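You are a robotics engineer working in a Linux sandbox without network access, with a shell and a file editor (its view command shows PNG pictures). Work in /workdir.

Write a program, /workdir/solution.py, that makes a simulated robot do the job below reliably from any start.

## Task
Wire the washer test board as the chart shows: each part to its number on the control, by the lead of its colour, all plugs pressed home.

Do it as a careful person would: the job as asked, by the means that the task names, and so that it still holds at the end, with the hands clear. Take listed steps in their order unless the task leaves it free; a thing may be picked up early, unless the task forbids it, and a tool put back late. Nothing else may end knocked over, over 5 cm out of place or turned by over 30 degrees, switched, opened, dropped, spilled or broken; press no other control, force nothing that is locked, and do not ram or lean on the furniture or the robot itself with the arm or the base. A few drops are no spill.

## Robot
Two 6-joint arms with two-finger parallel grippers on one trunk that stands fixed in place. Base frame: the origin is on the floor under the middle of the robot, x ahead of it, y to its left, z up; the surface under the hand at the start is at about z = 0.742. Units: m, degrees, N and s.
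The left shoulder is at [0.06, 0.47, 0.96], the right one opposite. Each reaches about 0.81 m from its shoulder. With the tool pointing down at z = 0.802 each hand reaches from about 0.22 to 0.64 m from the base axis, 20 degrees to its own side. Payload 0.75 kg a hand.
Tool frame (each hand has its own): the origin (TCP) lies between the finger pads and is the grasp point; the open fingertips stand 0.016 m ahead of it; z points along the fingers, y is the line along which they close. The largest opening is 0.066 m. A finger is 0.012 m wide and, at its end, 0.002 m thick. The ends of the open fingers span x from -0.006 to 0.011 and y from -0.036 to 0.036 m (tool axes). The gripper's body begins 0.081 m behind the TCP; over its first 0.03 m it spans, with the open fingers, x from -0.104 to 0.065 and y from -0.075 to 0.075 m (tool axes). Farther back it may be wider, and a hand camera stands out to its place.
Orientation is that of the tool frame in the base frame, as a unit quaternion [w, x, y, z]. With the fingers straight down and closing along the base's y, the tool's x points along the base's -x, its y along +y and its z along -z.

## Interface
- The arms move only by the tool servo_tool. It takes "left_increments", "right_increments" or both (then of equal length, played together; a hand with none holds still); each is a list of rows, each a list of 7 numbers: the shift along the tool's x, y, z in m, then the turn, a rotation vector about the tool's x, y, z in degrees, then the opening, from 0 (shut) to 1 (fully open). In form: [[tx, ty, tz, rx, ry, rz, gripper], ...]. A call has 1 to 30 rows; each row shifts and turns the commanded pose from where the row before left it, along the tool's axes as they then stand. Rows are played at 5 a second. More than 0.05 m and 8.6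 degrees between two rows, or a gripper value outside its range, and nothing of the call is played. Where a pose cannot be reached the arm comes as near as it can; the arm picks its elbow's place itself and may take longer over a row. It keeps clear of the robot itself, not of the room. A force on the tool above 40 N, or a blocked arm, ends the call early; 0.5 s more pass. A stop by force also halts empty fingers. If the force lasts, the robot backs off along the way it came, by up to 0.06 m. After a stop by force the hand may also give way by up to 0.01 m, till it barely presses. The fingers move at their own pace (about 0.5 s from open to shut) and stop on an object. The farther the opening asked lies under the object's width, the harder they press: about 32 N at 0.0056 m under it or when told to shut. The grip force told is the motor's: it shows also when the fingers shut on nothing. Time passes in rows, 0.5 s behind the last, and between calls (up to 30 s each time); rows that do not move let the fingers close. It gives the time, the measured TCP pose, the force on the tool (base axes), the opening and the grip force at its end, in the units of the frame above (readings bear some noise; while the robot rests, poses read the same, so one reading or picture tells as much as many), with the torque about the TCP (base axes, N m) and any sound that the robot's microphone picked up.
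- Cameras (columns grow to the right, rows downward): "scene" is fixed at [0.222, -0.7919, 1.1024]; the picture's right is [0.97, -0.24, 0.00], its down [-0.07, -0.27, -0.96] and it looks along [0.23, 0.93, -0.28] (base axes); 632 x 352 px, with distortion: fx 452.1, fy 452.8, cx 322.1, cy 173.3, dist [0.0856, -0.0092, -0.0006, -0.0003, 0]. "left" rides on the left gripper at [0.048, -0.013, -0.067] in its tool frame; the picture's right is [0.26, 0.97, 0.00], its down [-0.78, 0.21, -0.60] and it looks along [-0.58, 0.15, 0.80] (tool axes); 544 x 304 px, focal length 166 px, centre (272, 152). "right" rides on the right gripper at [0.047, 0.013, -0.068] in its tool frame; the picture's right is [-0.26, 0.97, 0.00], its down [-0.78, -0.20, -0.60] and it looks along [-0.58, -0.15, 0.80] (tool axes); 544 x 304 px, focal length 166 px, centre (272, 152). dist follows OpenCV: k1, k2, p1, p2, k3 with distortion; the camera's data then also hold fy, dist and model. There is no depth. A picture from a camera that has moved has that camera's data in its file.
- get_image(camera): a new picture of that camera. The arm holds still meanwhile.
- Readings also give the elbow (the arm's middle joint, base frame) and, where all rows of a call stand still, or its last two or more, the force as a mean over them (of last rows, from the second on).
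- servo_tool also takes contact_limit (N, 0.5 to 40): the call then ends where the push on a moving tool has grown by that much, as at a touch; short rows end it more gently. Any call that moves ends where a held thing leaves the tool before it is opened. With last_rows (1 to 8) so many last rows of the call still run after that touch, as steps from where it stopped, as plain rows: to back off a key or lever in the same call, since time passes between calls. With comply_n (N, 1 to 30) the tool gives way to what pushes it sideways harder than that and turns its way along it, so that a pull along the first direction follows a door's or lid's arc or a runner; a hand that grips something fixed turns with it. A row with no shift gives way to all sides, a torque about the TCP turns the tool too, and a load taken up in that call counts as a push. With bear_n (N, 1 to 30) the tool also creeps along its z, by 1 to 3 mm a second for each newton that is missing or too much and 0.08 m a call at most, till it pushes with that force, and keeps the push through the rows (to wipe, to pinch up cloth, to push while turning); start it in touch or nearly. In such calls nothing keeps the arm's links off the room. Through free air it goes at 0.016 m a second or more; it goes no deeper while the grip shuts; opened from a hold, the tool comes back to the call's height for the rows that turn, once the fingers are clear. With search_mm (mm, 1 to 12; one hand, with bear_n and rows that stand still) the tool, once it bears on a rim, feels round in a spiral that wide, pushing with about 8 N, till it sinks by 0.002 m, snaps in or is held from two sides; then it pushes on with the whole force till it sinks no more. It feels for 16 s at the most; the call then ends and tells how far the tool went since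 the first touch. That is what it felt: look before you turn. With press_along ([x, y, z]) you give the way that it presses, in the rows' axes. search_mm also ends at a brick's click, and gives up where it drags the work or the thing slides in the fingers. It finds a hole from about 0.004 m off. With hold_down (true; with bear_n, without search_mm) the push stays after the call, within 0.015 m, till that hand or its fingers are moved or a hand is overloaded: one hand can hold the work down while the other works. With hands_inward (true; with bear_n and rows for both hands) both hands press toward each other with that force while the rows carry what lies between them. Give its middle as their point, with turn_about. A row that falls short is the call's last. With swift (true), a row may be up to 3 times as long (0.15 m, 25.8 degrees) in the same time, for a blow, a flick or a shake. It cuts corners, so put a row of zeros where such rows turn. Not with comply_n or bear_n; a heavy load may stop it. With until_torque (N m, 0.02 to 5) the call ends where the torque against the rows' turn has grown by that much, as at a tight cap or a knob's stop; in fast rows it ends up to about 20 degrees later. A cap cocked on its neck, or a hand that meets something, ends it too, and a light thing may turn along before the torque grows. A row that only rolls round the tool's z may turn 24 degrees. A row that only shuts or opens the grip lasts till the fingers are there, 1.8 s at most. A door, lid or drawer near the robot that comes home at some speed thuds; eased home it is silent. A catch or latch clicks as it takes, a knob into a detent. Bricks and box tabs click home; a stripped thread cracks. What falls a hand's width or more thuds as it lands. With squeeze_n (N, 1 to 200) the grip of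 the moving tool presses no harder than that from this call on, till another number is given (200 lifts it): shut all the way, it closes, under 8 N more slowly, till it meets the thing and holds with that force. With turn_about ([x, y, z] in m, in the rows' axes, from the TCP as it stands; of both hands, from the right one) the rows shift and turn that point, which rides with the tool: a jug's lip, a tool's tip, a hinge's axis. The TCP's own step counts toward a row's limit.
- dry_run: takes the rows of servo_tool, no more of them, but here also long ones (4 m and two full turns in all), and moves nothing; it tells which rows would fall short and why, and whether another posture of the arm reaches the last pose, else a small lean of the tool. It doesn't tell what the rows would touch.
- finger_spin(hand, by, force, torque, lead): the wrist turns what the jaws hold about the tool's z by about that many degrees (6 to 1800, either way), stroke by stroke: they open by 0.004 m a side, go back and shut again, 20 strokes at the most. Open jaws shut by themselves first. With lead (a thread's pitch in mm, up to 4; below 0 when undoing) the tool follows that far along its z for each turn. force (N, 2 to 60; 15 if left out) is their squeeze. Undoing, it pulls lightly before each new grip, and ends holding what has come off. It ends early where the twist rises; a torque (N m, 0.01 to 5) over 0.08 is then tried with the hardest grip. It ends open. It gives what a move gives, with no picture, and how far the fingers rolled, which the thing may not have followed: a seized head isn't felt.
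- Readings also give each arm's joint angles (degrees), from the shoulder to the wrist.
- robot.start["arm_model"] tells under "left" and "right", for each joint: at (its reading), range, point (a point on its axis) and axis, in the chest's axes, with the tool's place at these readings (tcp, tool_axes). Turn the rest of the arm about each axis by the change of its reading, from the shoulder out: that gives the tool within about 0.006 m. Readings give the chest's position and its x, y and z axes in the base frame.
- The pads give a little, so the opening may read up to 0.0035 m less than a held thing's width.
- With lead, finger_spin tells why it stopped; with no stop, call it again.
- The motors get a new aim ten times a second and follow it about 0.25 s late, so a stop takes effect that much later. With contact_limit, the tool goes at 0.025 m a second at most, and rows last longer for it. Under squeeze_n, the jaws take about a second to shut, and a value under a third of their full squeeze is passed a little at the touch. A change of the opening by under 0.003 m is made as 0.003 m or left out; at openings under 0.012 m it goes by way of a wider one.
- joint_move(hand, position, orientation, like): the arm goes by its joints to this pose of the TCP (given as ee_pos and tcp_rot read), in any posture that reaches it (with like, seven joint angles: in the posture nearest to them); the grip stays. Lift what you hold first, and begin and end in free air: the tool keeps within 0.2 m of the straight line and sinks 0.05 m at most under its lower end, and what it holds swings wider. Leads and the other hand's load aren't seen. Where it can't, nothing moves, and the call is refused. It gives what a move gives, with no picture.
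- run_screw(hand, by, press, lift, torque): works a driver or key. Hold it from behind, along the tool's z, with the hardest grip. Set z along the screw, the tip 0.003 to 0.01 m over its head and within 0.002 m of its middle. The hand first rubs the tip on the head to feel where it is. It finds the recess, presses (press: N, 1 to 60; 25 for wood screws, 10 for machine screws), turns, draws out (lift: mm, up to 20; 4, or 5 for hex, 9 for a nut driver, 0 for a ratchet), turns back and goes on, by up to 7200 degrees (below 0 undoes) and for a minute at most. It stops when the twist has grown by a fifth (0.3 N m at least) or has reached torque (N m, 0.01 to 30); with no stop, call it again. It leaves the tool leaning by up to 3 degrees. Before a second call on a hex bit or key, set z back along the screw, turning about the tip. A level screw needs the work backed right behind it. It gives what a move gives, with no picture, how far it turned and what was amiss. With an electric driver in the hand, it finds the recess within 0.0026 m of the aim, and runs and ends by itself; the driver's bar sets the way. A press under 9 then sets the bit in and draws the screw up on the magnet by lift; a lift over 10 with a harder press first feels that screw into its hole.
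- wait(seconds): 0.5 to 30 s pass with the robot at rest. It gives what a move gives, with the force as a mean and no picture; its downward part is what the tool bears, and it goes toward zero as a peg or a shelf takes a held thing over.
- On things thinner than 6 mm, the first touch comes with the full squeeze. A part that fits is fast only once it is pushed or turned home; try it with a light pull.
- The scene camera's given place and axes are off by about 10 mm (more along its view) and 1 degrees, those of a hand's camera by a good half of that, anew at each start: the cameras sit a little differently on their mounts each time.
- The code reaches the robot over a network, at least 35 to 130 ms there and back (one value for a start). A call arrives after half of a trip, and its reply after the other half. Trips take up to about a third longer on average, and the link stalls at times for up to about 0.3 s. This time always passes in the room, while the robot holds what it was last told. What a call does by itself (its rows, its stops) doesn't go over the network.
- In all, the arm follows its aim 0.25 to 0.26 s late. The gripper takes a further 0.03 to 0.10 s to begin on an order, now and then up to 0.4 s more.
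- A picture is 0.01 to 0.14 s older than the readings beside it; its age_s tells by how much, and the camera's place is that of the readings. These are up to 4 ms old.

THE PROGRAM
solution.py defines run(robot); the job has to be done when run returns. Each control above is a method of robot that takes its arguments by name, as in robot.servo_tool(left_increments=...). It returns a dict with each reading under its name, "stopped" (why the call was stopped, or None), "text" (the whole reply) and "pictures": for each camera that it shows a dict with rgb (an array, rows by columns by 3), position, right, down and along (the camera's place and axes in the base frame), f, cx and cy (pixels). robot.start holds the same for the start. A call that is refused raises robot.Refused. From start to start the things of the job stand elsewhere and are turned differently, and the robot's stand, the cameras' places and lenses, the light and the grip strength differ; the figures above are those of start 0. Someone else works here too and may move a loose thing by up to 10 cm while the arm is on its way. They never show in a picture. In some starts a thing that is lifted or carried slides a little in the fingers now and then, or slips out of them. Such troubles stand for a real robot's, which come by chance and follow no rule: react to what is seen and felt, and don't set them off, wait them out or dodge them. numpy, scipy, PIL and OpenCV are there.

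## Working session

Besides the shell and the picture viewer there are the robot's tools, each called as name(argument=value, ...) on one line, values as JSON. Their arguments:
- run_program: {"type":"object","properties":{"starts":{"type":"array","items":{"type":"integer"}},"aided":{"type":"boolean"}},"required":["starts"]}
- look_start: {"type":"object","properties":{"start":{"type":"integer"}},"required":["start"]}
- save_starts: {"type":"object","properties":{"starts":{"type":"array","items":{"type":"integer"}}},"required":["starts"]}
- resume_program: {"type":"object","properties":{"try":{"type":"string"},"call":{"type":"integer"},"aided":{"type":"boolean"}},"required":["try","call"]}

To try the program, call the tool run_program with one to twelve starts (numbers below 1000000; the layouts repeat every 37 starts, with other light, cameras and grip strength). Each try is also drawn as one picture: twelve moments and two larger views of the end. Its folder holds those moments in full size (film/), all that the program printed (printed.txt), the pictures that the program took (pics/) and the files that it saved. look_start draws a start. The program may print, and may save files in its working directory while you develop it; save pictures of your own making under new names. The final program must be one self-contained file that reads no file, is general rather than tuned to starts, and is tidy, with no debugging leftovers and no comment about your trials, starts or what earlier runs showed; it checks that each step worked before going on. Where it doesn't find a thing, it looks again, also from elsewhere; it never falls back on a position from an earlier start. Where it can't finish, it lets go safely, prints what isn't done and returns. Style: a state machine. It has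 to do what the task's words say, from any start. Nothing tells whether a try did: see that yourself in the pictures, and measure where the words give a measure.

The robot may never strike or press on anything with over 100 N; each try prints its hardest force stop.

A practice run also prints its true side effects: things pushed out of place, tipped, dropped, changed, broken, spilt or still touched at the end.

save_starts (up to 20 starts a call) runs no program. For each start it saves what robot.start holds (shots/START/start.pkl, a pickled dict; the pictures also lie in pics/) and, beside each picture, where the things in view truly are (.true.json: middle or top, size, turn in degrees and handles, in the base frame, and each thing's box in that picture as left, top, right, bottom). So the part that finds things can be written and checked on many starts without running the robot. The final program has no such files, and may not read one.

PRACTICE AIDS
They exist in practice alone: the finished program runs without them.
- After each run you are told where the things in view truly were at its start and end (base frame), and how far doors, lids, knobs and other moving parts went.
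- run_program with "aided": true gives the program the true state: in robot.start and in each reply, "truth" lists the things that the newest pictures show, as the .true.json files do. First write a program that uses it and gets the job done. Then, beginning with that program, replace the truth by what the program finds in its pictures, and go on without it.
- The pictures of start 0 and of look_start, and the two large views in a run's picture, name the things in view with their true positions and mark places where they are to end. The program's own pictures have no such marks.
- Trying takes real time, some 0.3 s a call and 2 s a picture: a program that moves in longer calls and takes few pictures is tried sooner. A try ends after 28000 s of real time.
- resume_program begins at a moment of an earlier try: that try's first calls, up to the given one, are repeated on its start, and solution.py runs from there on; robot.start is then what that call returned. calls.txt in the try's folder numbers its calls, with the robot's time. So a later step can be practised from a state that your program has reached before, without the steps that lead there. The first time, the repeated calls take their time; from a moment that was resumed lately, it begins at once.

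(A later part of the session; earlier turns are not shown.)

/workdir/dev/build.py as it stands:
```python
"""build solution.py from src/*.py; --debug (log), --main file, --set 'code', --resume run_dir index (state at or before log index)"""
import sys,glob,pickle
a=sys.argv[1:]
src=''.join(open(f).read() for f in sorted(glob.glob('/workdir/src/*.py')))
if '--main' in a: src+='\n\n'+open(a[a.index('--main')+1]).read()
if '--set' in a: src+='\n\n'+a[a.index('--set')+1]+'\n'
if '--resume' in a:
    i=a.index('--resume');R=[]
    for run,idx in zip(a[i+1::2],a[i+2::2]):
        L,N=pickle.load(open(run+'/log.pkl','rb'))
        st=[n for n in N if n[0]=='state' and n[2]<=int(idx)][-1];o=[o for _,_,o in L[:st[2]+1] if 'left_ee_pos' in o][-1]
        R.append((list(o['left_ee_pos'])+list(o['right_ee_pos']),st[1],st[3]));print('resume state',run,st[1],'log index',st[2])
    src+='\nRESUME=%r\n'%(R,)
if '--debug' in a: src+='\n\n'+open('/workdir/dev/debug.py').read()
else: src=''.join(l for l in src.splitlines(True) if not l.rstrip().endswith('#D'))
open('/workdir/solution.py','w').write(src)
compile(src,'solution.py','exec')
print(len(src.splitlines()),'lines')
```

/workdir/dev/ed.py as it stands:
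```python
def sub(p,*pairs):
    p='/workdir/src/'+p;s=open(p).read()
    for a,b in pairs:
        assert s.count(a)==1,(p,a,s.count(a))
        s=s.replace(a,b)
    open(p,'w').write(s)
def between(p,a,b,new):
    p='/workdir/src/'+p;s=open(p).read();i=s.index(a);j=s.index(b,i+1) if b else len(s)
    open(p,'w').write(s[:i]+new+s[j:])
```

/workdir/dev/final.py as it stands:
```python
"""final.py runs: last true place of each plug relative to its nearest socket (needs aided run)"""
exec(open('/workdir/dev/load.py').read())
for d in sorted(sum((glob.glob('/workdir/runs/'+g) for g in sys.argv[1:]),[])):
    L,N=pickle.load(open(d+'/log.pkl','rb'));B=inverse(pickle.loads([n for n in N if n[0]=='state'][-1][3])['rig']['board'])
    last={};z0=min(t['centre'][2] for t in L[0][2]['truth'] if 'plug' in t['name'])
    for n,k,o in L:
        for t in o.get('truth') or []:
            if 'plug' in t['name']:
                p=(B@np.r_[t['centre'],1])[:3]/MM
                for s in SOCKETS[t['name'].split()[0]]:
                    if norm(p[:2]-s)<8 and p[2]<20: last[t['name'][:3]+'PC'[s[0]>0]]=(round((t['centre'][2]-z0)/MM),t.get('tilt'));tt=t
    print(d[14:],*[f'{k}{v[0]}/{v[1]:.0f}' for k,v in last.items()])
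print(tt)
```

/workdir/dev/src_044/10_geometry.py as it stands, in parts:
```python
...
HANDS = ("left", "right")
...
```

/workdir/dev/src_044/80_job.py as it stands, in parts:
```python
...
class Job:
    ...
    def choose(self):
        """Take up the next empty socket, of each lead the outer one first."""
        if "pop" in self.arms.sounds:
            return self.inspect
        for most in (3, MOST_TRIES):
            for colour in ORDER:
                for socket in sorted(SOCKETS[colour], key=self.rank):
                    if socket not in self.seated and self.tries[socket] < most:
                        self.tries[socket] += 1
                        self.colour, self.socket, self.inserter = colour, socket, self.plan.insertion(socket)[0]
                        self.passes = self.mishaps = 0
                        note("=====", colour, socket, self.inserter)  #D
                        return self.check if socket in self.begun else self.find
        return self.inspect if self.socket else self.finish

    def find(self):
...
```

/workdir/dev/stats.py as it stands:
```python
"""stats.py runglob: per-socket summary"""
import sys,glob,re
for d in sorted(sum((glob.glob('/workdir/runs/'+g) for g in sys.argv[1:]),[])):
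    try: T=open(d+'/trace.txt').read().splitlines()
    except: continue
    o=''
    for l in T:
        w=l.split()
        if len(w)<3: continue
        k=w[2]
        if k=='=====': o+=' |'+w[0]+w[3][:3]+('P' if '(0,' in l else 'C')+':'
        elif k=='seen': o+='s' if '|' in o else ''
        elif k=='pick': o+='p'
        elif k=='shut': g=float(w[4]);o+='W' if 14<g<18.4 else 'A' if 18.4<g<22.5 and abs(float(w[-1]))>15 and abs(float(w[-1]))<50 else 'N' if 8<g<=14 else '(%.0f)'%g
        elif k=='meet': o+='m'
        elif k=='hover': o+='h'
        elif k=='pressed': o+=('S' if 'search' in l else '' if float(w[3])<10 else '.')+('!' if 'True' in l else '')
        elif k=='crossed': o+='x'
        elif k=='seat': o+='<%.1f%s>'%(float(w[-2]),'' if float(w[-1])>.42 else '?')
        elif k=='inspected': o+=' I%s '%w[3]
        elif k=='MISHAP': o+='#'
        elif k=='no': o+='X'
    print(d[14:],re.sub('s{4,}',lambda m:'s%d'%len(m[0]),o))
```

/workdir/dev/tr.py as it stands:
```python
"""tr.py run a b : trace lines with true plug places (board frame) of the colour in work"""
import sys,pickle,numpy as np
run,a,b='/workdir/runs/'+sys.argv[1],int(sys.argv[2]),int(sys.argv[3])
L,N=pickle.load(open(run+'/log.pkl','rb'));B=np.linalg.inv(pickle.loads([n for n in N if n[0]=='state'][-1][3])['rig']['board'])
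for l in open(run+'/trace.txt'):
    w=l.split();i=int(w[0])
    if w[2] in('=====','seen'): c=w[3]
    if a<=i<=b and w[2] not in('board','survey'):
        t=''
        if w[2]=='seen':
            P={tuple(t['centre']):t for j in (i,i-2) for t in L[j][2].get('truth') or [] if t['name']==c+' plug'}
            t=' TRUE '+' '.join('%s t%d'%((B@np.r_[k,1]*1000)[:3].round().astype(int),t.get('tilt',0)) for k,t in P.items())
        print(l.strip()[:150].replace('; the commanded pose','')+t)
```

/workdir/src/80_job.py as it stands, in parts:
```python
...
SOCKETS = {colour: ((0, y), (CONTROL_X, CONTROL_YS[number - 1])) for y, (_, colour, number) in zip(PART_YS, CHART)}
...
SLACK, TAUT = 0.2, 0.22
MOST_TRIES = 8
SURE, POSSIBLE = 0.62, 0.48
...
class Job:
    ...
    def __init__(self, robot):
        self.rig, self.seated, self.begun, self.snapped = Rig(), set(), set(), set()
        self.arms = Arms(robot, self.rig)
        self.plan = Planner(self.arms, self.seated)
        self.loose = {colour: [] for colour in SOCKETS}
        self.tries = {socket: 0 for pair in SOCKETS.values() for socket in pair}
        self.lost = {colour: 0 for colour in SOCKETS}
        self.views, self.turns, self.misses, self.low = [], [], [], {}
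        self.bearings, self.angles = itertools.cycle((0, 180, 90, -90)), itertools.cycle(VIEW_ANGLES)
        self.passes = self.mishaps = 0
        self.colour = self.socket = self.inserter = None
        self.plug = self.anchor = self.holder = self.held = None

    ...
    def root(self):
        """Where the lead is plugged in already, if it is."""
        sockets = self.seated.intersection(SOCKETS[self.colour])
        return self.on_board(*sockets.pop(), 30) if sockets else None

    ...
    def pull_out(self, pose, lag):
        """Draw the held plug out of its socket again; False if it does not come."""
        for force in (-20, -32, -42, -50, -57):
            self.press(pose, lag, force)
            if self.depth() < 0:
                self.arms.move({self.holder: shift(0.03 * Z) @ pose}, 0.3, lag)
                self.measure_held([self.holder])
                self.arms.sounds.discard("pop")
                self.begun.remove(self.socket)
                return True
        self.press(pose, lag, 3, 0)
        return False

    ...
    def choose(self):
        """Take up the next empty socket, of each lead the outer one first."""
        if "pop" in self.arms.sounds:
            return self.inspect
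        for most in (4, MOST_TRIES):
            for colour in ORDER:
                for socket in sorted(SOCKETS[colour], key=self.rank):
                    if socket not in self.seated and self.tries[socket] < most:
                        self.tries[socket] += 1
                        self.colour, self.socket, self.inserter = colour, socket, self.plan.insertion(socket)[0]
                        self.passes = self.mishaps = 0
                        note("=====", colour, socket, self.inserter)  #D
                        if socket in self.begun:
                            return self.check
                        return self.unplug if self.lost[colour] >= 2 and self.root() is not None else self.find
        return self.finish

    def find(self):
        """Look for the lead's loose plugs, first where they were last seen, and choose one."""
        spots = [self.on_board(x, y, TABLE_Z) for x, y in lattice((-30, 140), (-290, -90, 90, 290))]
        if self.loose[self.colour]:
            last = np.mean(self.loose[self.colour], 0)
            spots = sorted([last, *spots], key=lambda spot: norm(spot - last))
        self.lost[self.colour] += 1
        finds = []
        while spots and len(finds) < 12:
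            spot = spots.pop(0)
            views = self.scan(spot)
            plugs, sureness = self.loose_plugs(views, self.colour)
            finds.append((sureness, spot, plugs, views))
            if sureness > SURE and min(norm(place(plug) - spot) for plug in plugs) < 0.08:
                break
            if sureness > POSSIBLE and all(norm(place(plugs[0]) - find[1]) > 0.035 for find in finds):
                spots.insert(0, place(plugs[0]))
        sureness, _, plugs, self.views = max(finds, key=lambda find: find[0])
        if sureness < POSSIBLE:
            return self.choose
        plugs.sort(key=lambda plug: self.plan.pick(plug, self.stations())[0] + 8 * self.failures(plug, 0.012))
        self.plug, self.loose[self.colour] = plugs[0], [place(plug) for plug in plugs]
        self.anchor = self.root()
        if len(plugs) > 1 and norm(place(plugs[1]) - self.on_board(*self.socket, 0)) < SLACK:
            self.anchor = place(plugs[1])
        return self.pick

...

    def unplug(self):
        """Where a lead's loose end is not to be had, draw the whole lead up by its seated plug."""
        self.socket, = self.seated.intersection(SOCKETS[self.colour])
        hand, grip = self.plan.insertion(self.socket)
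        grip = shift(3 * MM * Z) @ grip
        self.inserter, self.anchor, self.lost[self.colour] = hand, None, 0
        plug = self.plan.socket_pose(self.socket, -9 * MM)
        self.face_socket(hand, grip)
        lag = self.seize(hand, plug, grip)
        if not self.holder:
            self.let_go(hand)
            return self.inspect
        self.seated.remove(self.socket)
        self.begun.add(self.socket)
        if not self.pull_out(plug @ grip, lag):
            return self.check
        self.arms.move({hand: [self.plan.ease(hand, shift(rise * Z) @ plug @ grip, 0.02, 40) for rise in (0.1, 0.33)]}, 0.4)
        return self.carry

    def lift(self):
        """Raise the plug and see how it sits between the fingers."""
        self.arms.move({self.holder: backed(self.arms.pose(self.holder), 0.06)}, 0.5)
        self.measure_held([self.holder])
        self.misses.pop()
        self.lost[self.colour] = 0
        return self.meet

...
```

resume_program(try="041_start133", call=279, aided=true)

```text
start 133: the program ran to its end; ended at 551 s after 28 calls; force stops 0; side effects: none; picture: runs/047_start133/film.png
truly, at the start (base frame, m): yellow lead middle [0.487, 0.471, 0.746]; yellow plug middle [0.526, 0.373, 0.748], turned -147.0 degrees; yellow plug middle [0.567, 0.4, 0.748], turned -142.0 degrees; red lead middle [0.416, -0.291, 0.744]; red plug middle [0.43, -0.187, 0.748], turned -21.0 degrees; red plug middle [0.475, -0.204, 0.748], turned -21.0 degrees; blue lead middle [0.261, 0.421, 0.744]; blue plug middle [0.314, 0.329, 0.748], turned -137.0 degrees; blue plug middle [0.349, 0.361, 0.748], turned -137.0 degrees; green lead middle [0.638, -0.241, 0.744]; green plug middle [0.626, -0.136, 0.748], turned -7.0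 degrees; green plug middle [0.674, -0.142, 0.748], turned -7.0 degrees; black lead middle [0.459, 0.484, 0.746]; black plug middle [0.417, 0.386, 0.748], turned 168.0 degrees; black plug middle [0.458, 0.379, 0.748], turned 165.0 degrees
truly, at the end (base frame, m): yellow lead middle [0.487, 0.471, 0.746]; yellow plug middle [0.526, 0.373, 0.748], turned -147.0 degrees; yellow plug middle [0.567, 0.4, 0.748], turned -142.0 degrees; red lead middle [0.416, -0.291, 0.744]; red plug middle [0.43, -0.187, 0.748], turned -21.0 degrees; red plug middle [0.475, -0.204, 0.748], turned -21.0 degrees; blue lead middle [0.261, 0.421, 0.744]; blue plug middle [0.314, 0.329, 0.748], turned -137.0 degrees; blue plug middle [0.349, 0.361, 0.748], turned -137.0 degrees; green lead middle [0.548, -0.001, 0.798]; green plug middle [0.449, 0.029, 0.799], turned 97.0 degrees; black lead middle [0.459, 0.484, 0.746]; black plug middle [0.417, 0.386, 0.748], turned 168.0 degrees; black plug middle [0.458, 0.379, 0.748], turned 165.0 degrees; wiring chart middle [0.832, 0.066, 0.874], turned -76.0 degrees
real 58 s, cpu 0 s, pics 2
```

```bash
cd /workdir && python3 dev/tr.py 047_start133 0 16 | cut -c1-150; python3 - <<'EOF'
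import pickle,numpy as np
for run in ('028_start37','029_start59','033_start80'):
  L=pickle.load(open('/workdir/runs/%s/log.pkl'%run,'rb'))[0]
  for i,(n,k,o) in enumerate(L):
    if 'heard: pop' in o.get('text',''): print(run,i,[x for x in k],o.get('left_contact_force'),o.get('right_contact_force'),(o.get('stopped') or '')[:100])
L=pickle.load(open('/workdir/runs/047_start133/log.pkl','rb'))[0]
for i in range(5,28):
    o=L[i][2];print(i,o.get('right_gripper_force'),o.get('right_ft_torque'),[(t['centre'],t.get('tilt')) for t in o.get('truth') or [] if t['name']=='green plug'][:1]) if i<14 or i>24 else 0
EOF
```

```text
7 t503 shut right 16.9 [4.5 1.1 12.4] 32.5 0.0626
8 t506 pressed -20 False [-0.7 0.5 8.7 0.1 -0.1 0.1] [-4.4 -4.7 -5.7]
9 t510 pressed -32 False [-1.4 0.5 8.4 0.1 -0.3 -0.1] [-0.6 2.0 -14.6]
10 t513 pressed -42 False [-1.9 0.6 8.2 0.1 -0.4 -0.0] [-5.1 -5.1 -18.2]
11 t515 STOP stopped in row 6 (right hand): the arm was blocked is now the measured one
11 t515 pressed -50 False [-1.6 0.4 7.5 0.3 -0.4 -0.1] [-3.8 -7.7 0.3]
12 t519 STOP stopped in row 19 (right hand): the arm was blocked is now the measured one
12 t519 pressed -57 False [-1.6 0.4 7.3 0.4 -0.3 -0.3] [-3.5 -7.4 -1.8]
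15 t522 seat (0, -72) 1.56 0.708
028_start37 573 ['right_increments'] [2.5, -1.4, -3.5] [-4.8, -3.8, 2.0] 
029_start59 1432 ['right_increments'] [-0.2, -0.3, 0.0] [-1.3, -0.1, 0.3] stopped in row 5 (right hand): the force on the tool passed its limit at 40 N (the readings are from
029_start59 1437 ['right_increments'] [0.7, -0.6, 1.0] [0.0, 0.0, 0.2] 
033_start80 402 ['right_increments'] [0.5, 1.1, 0.7] [0.3, 0.2, -4.6] 
033_start80 728 ['left_increments'] [2.7, -3.4, 0.2] [0.4, 0.5, 1.2] stopped in row 6 (left hand): the force on the tool passed its limit at 48 N (the readings are from 
5 0.1 [-0.09, -0.03, -0.06] [([0.45, 0.03, 0.799], 0)]
6 0.0 [0.06, -0.05, -0.01] [([0.45, 0.03, 0.799], 0)]
7 33.2 [0.02, -0.04, 0.0] [([0.45, 0.029, 0.799], 1)]
8 32.9 [-0.08, 0.25, 0.01] [([0.45, 0.03, 0.8], 2)]
9 32.8 [-0.21, 0.32, -0.05] [([0.45, 0.03, 0.8], 3)]
10 33.1 [-0.32, 0.43, -0.25] [([0.451, 0.03, 0.8], 4)]
11 32.9 [0.07, -0.28, 0.13] [([0.451, 0.03, 0.8], 4)]
12 32.8 [0.09, -0.23, 0.09] [([0.451, 0.03, 0.8], 4)]
13 33.3 [-0.19, -0.09, -0.03] [([0.451, 0.03, 0.8], 4)]
25 0.0 [-0.11, -0.07, -0.03] [([0.449, 0.029, 0.799], 0)]
26 None None [([0.449, 0.029, 0.799], 0)]
27 0.0 [-0.07, -0.01, -0.04] [([0.449, 0.029, 0.799], 0)]
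```

```bash
cd /workdir && sed -i 's/(-20, -32, -42, -50, -57)/(-20, -32, -42, -42)/' src/80_job.py && python3 dev/build.py --debug --set '
ORDER=("black",)
_f=Job.find
def _g(s):
    if not s.seated: return _f(s)
    s.n=getattr(s,"n",0)+1
    return s.unplug if s.n==1 else None
Job.find=_g
Job.report=lambda s:None'
```

```text
1723 lines
```

run_program(starts=[150,151,152,153,154], aided=true)

```text
start 150: the program ran to its end; ended at 282 s after 146 calls; force stops 0; side effects: none; picture: runs/048_start150/film.png
truly, at the start (base frame, m): yellow lead middle [0.579, 0.383, 0.752]; yellow plug middle [0.55, 0.281, 0.755], turned 177.0 degrees; yellow plug middle [0.598, 0.279, 0.755], turned 177.0 degrees; red lead middle [0.372, -0.317, 0.752]; red plug middle [0.349, -0.214, 0.755], turned 0.0 degrees; red plug middle [0.397, -0.215, 0.755], turned 0.0 degrees; blue lead middle [0.367, 0.388, 0.752]; blue plug middle [0.337, 0.286, 0.755], turned 177.0 degrees; blue plug middle [0.385, 0.283, 0.755], turned 177.0 degrees; green lead middle [0.519, -0.364, 0.752]; green plug middle [0.508, -0.259, 0.755], turned -7.0 degrees; green plug middle [0.555, -0.265, 0.755], turned -7.0 degrees; black lead middle [0.466, 0.376, 0.752]; black plug middle [0.458, 0.27, 0.755], turned -171.0 degrees; black plug middle [0.506, 0.278, 0.755], turned -171.0 degrees
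truly, at the end (base frame, m): yellow lead middle [0.579, 0.383, 0.752]; yellow plug middle [0.55, 0.281, 0.755], turned 177.0 degrees; yellow plug middle [0.598, 0.279, 0.755], turned 177.0 degrees; red lead middle [0.372, -0.317, 0.752]; red plug middle [0.349, -0.214, 0.755], turned 0.0 degrees; red plug middle [0.397, -0.215, 0.755], turned 0.0 degrees; blue lead middle [0.367, 0.388, 0.752]; blue plug middle [0.337, 0.286, 0.755], turned 177.0 degrees; blue plug middle [0.385, 0.283, 0.755], turned 177.0 degrees; green lead middle [0.52, -0.364, 0.752]; green plug middle [0.51, -0.258, 0.755], turned -7.0 degrees; green plug middle [0.555, -0.265, 0.755], turned -7.0 degrees; black lead middle [0.44, -0.129, 0.801]; black plug middle [0.489, -0.253, 0.755], turned -166.0 degrees; black plug middle [0.437, -0.116, 0.807], turned -92.0 degrees; wiring chart middle [0.77, 0.121, 0.882], turned -79.0 degrees
In lift: stopped in row 4 (left hand): the held thing left the tool; the commanded pose is now the measured one
real 411 s, cpu 39 s, pics 44

start 151: the program ran to its end; ended at 236 s after 129 calls; force stops 0; side effects: none; picture: runs/048_start151/film.png
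truly, at the start (base frame, m): yellow lead middle [0.576, 0.401, 0.743]; yellow plug middle [0.573, 0.295, 0.746], turned -168.0 degrees; yellow plug middle [0.62, 0.305, 0.746], turned -168.0 degrees; red lead middle [0.383, -0.333, 0.743]; red plug middle [0.369, -0.228, 0.746], turned -5.0 degrees; red plug middle [0.417, -0.233, 0.746], turned -5.0 degrees; blue lead middle [0.346, 0.418, 0.744]; blue plug middle [0.315, 0.323, 0.746], turned 179.0 degrees; blue plug middle [0.347, 0.309, 0.746], turned 170.0 degrees; green lead middle [0.474, -0.34, 0.743]; green plug middle [0.485, -0.234, 0.746], turned -19.0 degrees; green plug middle [0.53, -0.25, 0.746], turned -19.0 degrees; black lead middle [0.391, 0.416, 0.743]; black plug middle [0.422, 0.308, 0.746], turned -158.0 degrees; black plug middle [0.456, 0.342, 0.746], turned -156.0 degrees
truly, at the end (base frame, m): yellow lead middle [0.576, 0.401, 0.743]; yellow plug middle [0.573, 0.295, 0.746], turned -168.0 degrees; yellow plug middle [0.62, 0.305, 0.746], turned -168.0 degrees; red lead middle [0.384, -0.333, 0.743]; red plug middle [0.369, -0.228, 0.746], turned -5.0 degrees; red plug middle [0.417, -0.233, 0.746], turned -5.0 degrees; blue lead middle [0.351, 0.418, 0.743]; blue plug middle [0.315, 0.323, 0.746], turned 177.0 degrees; blue plug middle [0.347, 0.31, 0.746], turned 167.0 degrees; green lead middle [0.474, -0.34, 0.743]; green plug middle [0.485, -0.234, 0.746], turned -19.0 degrees; green plug middle [0.53, -0.25, 0.746], turned -19.0 degrees; black lead middle [0.397, -0.126, 0.791]; black plug middle [0.408, -0.27, 0.751], turned 170.0 degrees; black plug middle [0.391, -0.1, 0.798], turned -91.0 degrees; wiring chart middle [0.744, 0.088, 0.873], turned -92.0 degrees
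real 369 s, cpu 34 s, pics 38

start 152: the program ran to its end; ended at 243 s after 127 calls; force stops 0; side effects: none; picture: runs/048_start152/film.png
truly, at the start (base frame, m): yellow lead middle [0.526, 0.2, 0.743]; yellow plug middle [0.532, 0.094, 0.746], turned -164.0 degrees; yellow plug middle [0.578, 0.108, 0.746], turned -164.0 degrees; red lead middle [0.237, -0.426, 0.743]; red plug middle [0.233, -0.32, 0.746], turned -11.0 degrees; red plug middle [0.28, -0.329, 0.746], turned -11.0 degrees; blue lead middle [0.259, 0.28, 0.743]; blue plug middle [0.188, 0.201, 0.746], turned 151.0 degrees; blue plug middle [0.23, 0.178, 0.746], turned 151.0 degrees; green lead middle [0.46, -0.46, 0.743]; green plug middle [0.405, -0.369, 0.746], turned 18.0 degrees; green plug middle [0.451, -0.355, 0.746], turned 18.0 degrees; black lead middle [0.361, 0.279, 0.743]; black plug middle [0.305, 0.189, 0.746], turned 161.0 degrees; black plug middle [0.351, 0.173, 0.746], turned 161.0 degrees; wiring chart middle [0.698, -0.151, 0.873], turned -97.0 degrees
truly, at the end (base frame, m): yellow lead middle [0.526, 0.2, 0.743]; yellow plug middle [0.532, 0.094, 0.746], turned -164.0 degrees; yellow plug middle [0.578, 0.108, 0.746], turned -164.0 degrees; red lead middle [0.237, -0.426, 0.743]; red plug middle [0.233, -0.32, 0.746], turned -11.0 degrees; red plug middle [0.28, -0.329, 0.746], turned -11.0 degrees; blue lead middle [0.259, 0.28, 0.743]; blue plug middle [0.23, 0.178, 0.746], turned 151.0 degrees; green lead middle [0.46, -0.46, 0.743]; green plug middle [0.405, -0.369, 0.746], turned 18.0 degrees; green plug middle [0.451, -0.355, 0.746], turned 18.0 degrees; black lead middle [0.329, -0.169, 0.789]; black plug middle [0.31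, -0.219, 0.798], turned -90.0 degrees; wiring chart middle [0.698, -0.151, 0.873], turned -97.0 degrees
real 406 s, cpu 34 s, pics 39

start 153: the program ran to its end; ended at 242 s after 132 calls; force stops 0; side effects: none; picture: runs/048_start153/film.png
truly, at the start (base frame, m): yellow lead middle [0.542, 0.413, 0.749]; yellow plug middle [0.529, 0.309, 0.752], turned -174.0 degrees; yellow plug middle [0.576, 0.314, 0.752], turned -174.0 degrees; red lead middle [0.323, -0.339, 0.749]; red plug middle [0.314, -0.234, 0.752], turned -8.0 degrees; red plug middle [0.362, -0.241, 0.752], turned -8.0 degrees; blue lead middle [0.278, 0.361, 0.749]; blue plug middle [0.272, 0.255, 0.752], turned -170.0 degrees; blue plug middle [0.32, 0.263, 0.752], turned -170.0 degrees; green lead middle [0.455, -0.315, 0.749]; green plug middle [0.441, -0.21, 0.752], turned -5.0 degrees; green plug middle [0.488, -0.215, 0.752], turned -5.0 degrees; black lead middle [0.456, 0.399, 0.749]; black plug middle [0.429, 0.296, 0.752], turned 178.0 degrees; black plug middle [0.477, 0.295, 0.752], turned 178.0 degrees
truly, at the end (base frame, m): yellow lead middle [0.542, 0.413, 0.749]; yellow plug middle [0.529, 0.309, 0.752], turned -174.0 degrees; yellow plug middle [0.576, 0.314, 0.752], turned -174.0 degrees; red lead middle [0.323, -0.339, 0.749]; red plug middle [0.314, -0.234, 0.752], turned -8.0 degrees; red plug middle [0.362, -0.241, 0.752], turned -8.0 degrees; blue lead middle [0.278, 0.361, 0.749]; blue plug middle [0.272, 0.255, 0.752], turned -170.0 degrees; blue plug middle [0.32, 0.263, 0.752], turned -170.0 degrees; green lead middle [0.455, -0.315, 0.749]; green plug middle [0.441, -0.21, 0.752], turned -5.0 degrees; green plug middle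 [0.488, -0.215, 0.752], turned -5.0 degrees; black lead middle [0.399, -0.131, 0.793]; black plug middle [0.43, -0.268, 0.756], turned -177.0 degrees; black plug middle [0.389, -0.107, 0.804], turned -92.0 degrees; wiring chart middle [0.734, 0.027, 0.879], turned -95.0 degrees
real 417 s, cpu 33 s, pics 38

start 154: the program ran to its end; ended at 229 s after 121 calls; force stops 0; side effects: none; picture: runs/048_start154/film.png
truly, at the start (base frame, m): yellow lead middle [0.657, 0.336, 0.748]; yellow plug middle [0.623, 0.236, 0.751], turned 174.0 degrees; yellow plug middle [0.671, 0.231, 0.751], turned 174.0 degrees; red lead middle [0.314, -0.378, 0.748]; red plug middle [0.334, -0.274, 0.751], turned -24.0 degrees; red plug middle [0.377, -0.293, 0.751], turned -24.0 degrees; blue lead middle [0.514, 0.386, 0.748]; blue plug middle [0.464, 0.292, 0.751], turned 165.0 degrees; blue plug middle [0.511, 0.28, 0.751], turned 165.0 degrees; green lead middle [0.539, -0.375, 0.748]; green plug middle [0.566, -0.272, 0.751], turned -28.0 degrees; green plug middle [0.608, -0.295, 0.751], turned -28.0 degrees; black lead middle [0.493, 0.31, 0.754]; black plug middle [0.477, 0.208, 0.751], turned -177.0 degrees; black plug middle [0.525, 0.21, 0.751], turned -177.0 degrees
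truly, at the end (base frame, m): yellow lead middle [0.657, 0.336, 0.748]; yellow plug middle [0.623, 0.236, 0.751], turned 174.0 degrees; yellow plug middle [0.671, 0.231, 0.751], turned 174.0 degrees; red lead middle [0.314, -0.378, 0.748]; red plug middle [0.334, -0.274, 0.751], turned -24.0 degrees; red plug middle [0.377, -0.293, 0.751], turned -24.0 degrees; blue lead middle [0.514, 0.386, 0.748]; blue plug middle [0.464, 0.292, 0.751], turned 165.0 degrees; blue plug middle [0.511, 0.28, 0.751], turned 165.0 degrees; green lead middle [0.539, -0.375, 0.748]; green plug middle [0.566, -0.272, 0.751], turned -28.0 degrees; green plug middle [0.608, -0.295, 0.751], turned -28.0 degrees; black lead middle [0.439, -0.135, 0.817]; black plug middle [0.438, -0.168, 0.803], turned -94.0 degrees; black plug middle [0.43, -0.253, 0.761], turned -48.0 degrees
real 357 s, cpu 34 s, pics 38
```

```bash
cd /workdir && python3 dev/stats.py '048_*'; for s in 150 151 152 153 154; do grep "pressed -" runs/048_start$s/trace.txt | tail -2| cut -c1-100; done; python3 dev/tr.py 048_start154 105 125 | cut -c1-140; python3 dev/final.py '048_*' | head -5
```

```text
048_start150  |47blaP:sppW# |65blaP:sppWmWhS..!.!<-0.1> |119blaC:W<4.2>W.....<-0.0> |146blaC:
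048_start151  |47blaP:sppWmWh.!.!<0.9> |103blaC:W<3.0>W.....<0.7> |129blaC:
048_start152  |47blaP:sppWmWh.!.!<0.3> |95blaC:Wh.!.!<0.2> |127blaC:
048_start153  |47blaP:sppWmWh..!.!<0.2> |103blaC:W<4.0>W.....<-0.1> |132blaC:
048_start154  |47blaP:sppWmWh..!.!<0.6> |95blaC:W<3.2>W.....<0.4> |121blaC:
128 t243 pressed -42 False [-2.2 0.8 4.4 0.5 -0.6 0.5] [-7.0 -6.2 -16.9]
129 t246 pressed -42 False [-2.4 0.8 4.2 0.4 -0.5 0.5] [-12.2 -12.7 -15.4]
112 t198 pressed -42 False [-0.8 0.5 6.2 0.3 -0.2 0.1] [-6.2 -4.0 -17.1]
113 t201 pressed -42 False [-0.8 0.5 6.1 0.5 -0.2 -0.0] [-5.6 -3.7 -18.3]
104 t188 pressed -32 False [-1.4 0.3 3.5 0.5 -0.5 -0.1] [-6.9 -2.3 -7.2]
105 t191 pressed -42 False [-14.6 9.5 -19.1 -1.4 -3.0 -0.5] [0.2 0.4 -1.9]
115 t203 pressed -42 False [-0.1 1.3 6.0 0.4 -0.2 0.1] [-5.2 -5.6 -16.7]
116 t206 pressed -42 False [-0.2 1.3 5.9 0.6 -0.2 -0.2] [-4.7 -1.5 -17.5]
104 t190 pressed -42 False [-0.9 1.1 7.5 0.3 -0.0 -0.3] [-6.3 0.2 -16.8]
105 t193 pressed -42 False [-1.1 1.0 6.7 0.5 -0.1 -0.1] [-6.6 -3.2 -17.6]
105 t193 pressed -42 False [-1.1 1.0 6.7 0.5 -0.1 -0.1] [-6.6 -3.2 -17.6]
108 t198 seat (0, -144) 3.22 0.705
111 t202 shut right 17 [4.9 -0.3 16.4] 20 0.00637
112 t205 pressed 13 False [-0.7 -0.0 8.4 0.1 -0.2 -0.1] [0.8 0.4 15.2]
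113 t208 pressed 19 False [-0.9 -0.2 8.5 0.1 -0.3 -0.1] [-0.7 0.4 26]
114 t211 pressed 24 False [-0.7 -0.3 8.7 0.2 -0.4 -0.3] [-0.4 1.1 31]
115 t214 pressed 28 False [-0.4 -0.4 9.0 0.2 -0.3 -0.2] [-2.1 -0.1 29]
116 t217 pressed 16 False [-0.4 -0.1 9.3 0.2 -0.3 -0.1] [-3.7 -1.8 24]
119 t220 seat (0, -144) 0.408 0.646
121 t229 ===== black (134.7, 0) right
048_start150 blaP52/2
048_start151 blaP52/2
048_start152 blaP52/0
048_start153 blaP52/0
048_start154 blaP52/1
```

```bash
cd /workdir && grep -h MISHAP runs/0[2-4]*/trace.txt | awk '{print $4}' | sort | uniq -c; cat > /tmp/e4.py <<'EOF'
exec(open('/workdir/dev/ed.py').read())
between('80_job.py','    def unplug(self):','    def lift(self):','')
sub('80_job.py',
('''                        if socket in self.begun:
                            return self.check
                        return self.unplug if self.lost[colour] >= 2 and self.root() is not None else self.find
        return self.finish
''','''                        return self.check if socket in self.begun else self.find
        return self.inspect if self.socket else self.finish
'''),
('        self.lost = {colour: 0 for colour in SOCKETS}\n',''),
('        self.lost[self.colour] += 1\n',''),('        self.lost[self.colour] = 0\n',''),
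('for most in (4, MOST_TRIES)','for most in (3, MOST_TRIES)'),('MOST_TRIES = 8','MOST_TRIES = 7'),
('''        self.arms.sounds.discard("pop")
        for hand in HANDS:''','''        self.arms.sounds.discard("pop")
        self.socket = None
        for hand in HANDS:'''),
('(-20, -32, -42, -42)','(-16, -25, -34, -42)'),
)
EOF
python3 /tmp/e4.py
python3 dev/build.py --debug --set 'Job.choose=Job.meet=lambda s:None;Job.report=lambda s:None' --resume runs/041_start128 396 runs/041_start115 111 runs/041_start146 151
```

```text
      1 carry
      5 find
     24 hand_over
      6 insert
      1 inspect
      2 lift
     22 meet
     25 pick
     15 put_down
     13 recover
resume state runs/041_start128 find log index 396
resume state runs/041_start115 find log index 111
resume state runs/041_start146 find log index 151
1694 lines
```

resume_program(try="041_start115", call=111, aided=true)

```text
start 115: the program ran to its end; ended at 232 s after 22 calls; force stops 0; side effects: green lead a is still touched; picture: runs/049_start115/film.png
truly, at the start (base frame, m): yellow lead middle [0.625, 0.301, 0.75]; yellow plug middle [0.631, 0.196, 0.753], turned -164.0 degrees; yellow plug middle [0.677, 0.209, 0.753], turned -164.0 degrees; red lead middle [0.336, -0.324, 0.75]; red plug middle [0.331, -0.219, 0.753], turned -11.0 degrees; red plug middle [0.379, -0.228, 0.753], turned -11.0 degrees; blue lead middle [0.358, 0.382, 0.75]; blue plug middle [0.287, 0.303, 0.753], turned 151.0 degrees; blue plug middle [0.329, 0.28, 0.753], turned 151.0 degrees; green lead middle [0.558, -0.359, 0.75]; green plug middle [0.504, -0.268, 0.753], turned 18.0 degrees; green plug middle [0.55, -0.253, 0.753], turned 18.0 degrees; black lead middle [0.46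, 0.38, 0.75]; black plug middle [0.404, 0.29, 0.753], turned 161.0 degrees; black plug middle [0.449, 0.275, 0.753], turned 161.0 degrees
truly, at the end (base frame, m): yellow lead middle [0.625, 0.301, 0.75]; yellow plug middle [0.631, 0.196, 0.753], turned -164.0 degrees; yellow plug middle [0.677, 0.209, 0.753], turned -164.0 degrees; red lead middle [0.335, -0.325, 0.75]; red plug middle [0.331, -0.219, 0.753], turned -11.0 degrees; red plug middle [0.372, -0.229, 0.753], turned -8.0 degrees; blue lead middle [0.358, 0.382, 0.75]; blue plug middle [0.287, 0.303, 0.753], turned 151.0 degrees; blue plug middle [0.329, 0.28, 0.753], turned 151.0 degrees; green lead middle [0.468, -0.113, 0.814]; green plug middle [0.398, -0.225, 0.812], turned 144.0 degrees; green plug middle [0.407, -0.045, 0.805], turned 90.0 degrees; black lead middle [0.46, 0.38, 0.75]; black plug middle [0.404, 0.29, 0.753], turned 161.0 degrees; black plug middle [0.449, 0.275, 0.753], turned 161.0 degrees; wiring chart middle [0.797, -0.05, 0.88], turned -97.0 degrees
real 29 s, cpu 3 s, pics 6
```

resume_program(try="041_start128", call=396, aided=true)

```text
start 128: the program ran to its end; ended at 747 s after 22 calls; force stops 0; side effects: red lead b is still touched; picture: runs/050_start128/film.png
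truly, at the start (base frame, m): yellow lead middle [0.609, 0.254, 0.751]; yellow plug middle [0.604, 0.148, 0.754], turned -169.0 degrees; yellow plug middle [0.651, 0.157, 0.754], turned -169.0 degrees; red lead middle [0.4, -0.405, 0.752]; red plug middle [0.341, -0.315, 0.754], turned 19.0 degrees; red plug middle [0.388, -0.302, 0.754], turned 22.0 degrees; blue lead middle [0.386, 0.299, 0.751]; blue plug middle [0.347, 0.2, 0.754], turned 172.0 degrees; blue plug middle [0.395, 0.194, 0.754], turned 172.0 degrees; green lead middle [0.443, -0.446, 0.752]; green plug middle [0.471, -0.344, 0.755], turned -27.0 degrees; green plug middle [0.509, -0.365, 0.754], turned -26.0 degrees; black lead middle [0.524, 0.252, 0.751]; black plug middle [0.49, 0.152, 0.754], turned 174.0 degrees; black plug middle [0.537, 0.147, 0.754], turned 174.0 degrees
truly, at the end (base frame, m): yellow lead middle [0.609, 0.254, 0.751]; yellow plug middle [0.604, 0.148, 0.754], turned -169.0 degrees; yellow plug middle [0.651, 0.157, 0.754], turned -169.0 degrees; red lead middle [0.439, -0.236, 0.777]; red plug middle [0.344, -0.284, 0.755], turned -60.0 degrees; red plug middle [0.363, -0.293, 0.811], turned -60.0 degrees; blue lead middle [0.523, -0.066, 0.834]; blue plug middle [0.553, -0.135, 0.806], turned -97.0 degrees; blue plug middle [0.425, -0.068, 0.806], turned -97.0 degrees; green lead middle [0.528, -0.155, 0.824]; green plug middle [0.547, -0.187, 0.806], turned 84.0 degrees; green plug middle [0.418, -0.14, 0.806], turned 85.0 degrees; black lead middle [0.509, -0.164, 0.875]; black plug middle [0.409, -0.212, 0.806], turned -97.0 degrees; black plug middle [0.558, -0.084, 0.806], turned -97.0 degrees; wiring chart middle [0.754, -0.182, 0.881], turned -116.0 degrees
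real 35 s, cpu 3 s, pics 6
```

```bash
cd /workdir && cat runs/049_*/trace.txt runs/050_*/trace.txt | cut -c1-140
```

```text
6 t214 seen green [-8.5 -258 -40 78] [-8.3 -257 -40 46] [-5.4 -255 -40 46] [-6.7 -260 -35 40] [-10.0 -260 -32 39]
8 t218 pick right 0.807 0.0996 [-8.6 -258 -40] [57 -0.9 -3.3] [-0.0 -75 0.0]
10 t219 pick right 0.828 0.125 [-8.5 -258 -40] [57 -4.3 -2.5] [0.0 -75 -0.0]
12 t222 blocked [4.9 2.3 8.1]
12 t222 straddle 0 [3.0 3.5 8.6]
15 t225 straddle -0.018 [0.4 0.5 -0.4]
20 t230 shut right 16.9 [8.0 -0.7 13.3] 75.2 0.154
22 t232 held right 0.696 77.7 [16.7 14.5] 69.9 moved -0.0454 [8.7 1.3] -5.22
6 t728 seen red [-15.4 -221 -38 74] [-42 -212 -36 72] [-13.6 -220 -40 43] [-39 -209 -39 38] [-13.4 -227 -32 37]
8 t733 pick right 0.719 2.37 [-15.5 -221 -38] [57 -1.8 -9.0] [3.9 -90 3.9]
10 t734 pick right 0.702 2.08 [-15.3 -221 -39] [57 0.3 -6.8] [3.9 -90 3.9]
12 t737 blocked [-0.5 1.9 11.1]
12 t737 straddle 0 [1.8 -1.0 11.1]
17 t742 straddle -0.0329 [0.6 0.9 1.0]
20 t746 shut right 16.8 [-6.7 -0.5 12.6] 90.2 -4.97
22 t747 held right 0.645 89 [2.7 11.4] 93.9 moved 0.122 [9.4 -1.2] 3.64
```

```bash
cd /workdir && python3 dev/build.py --debug
```

```text
1689 lines
```

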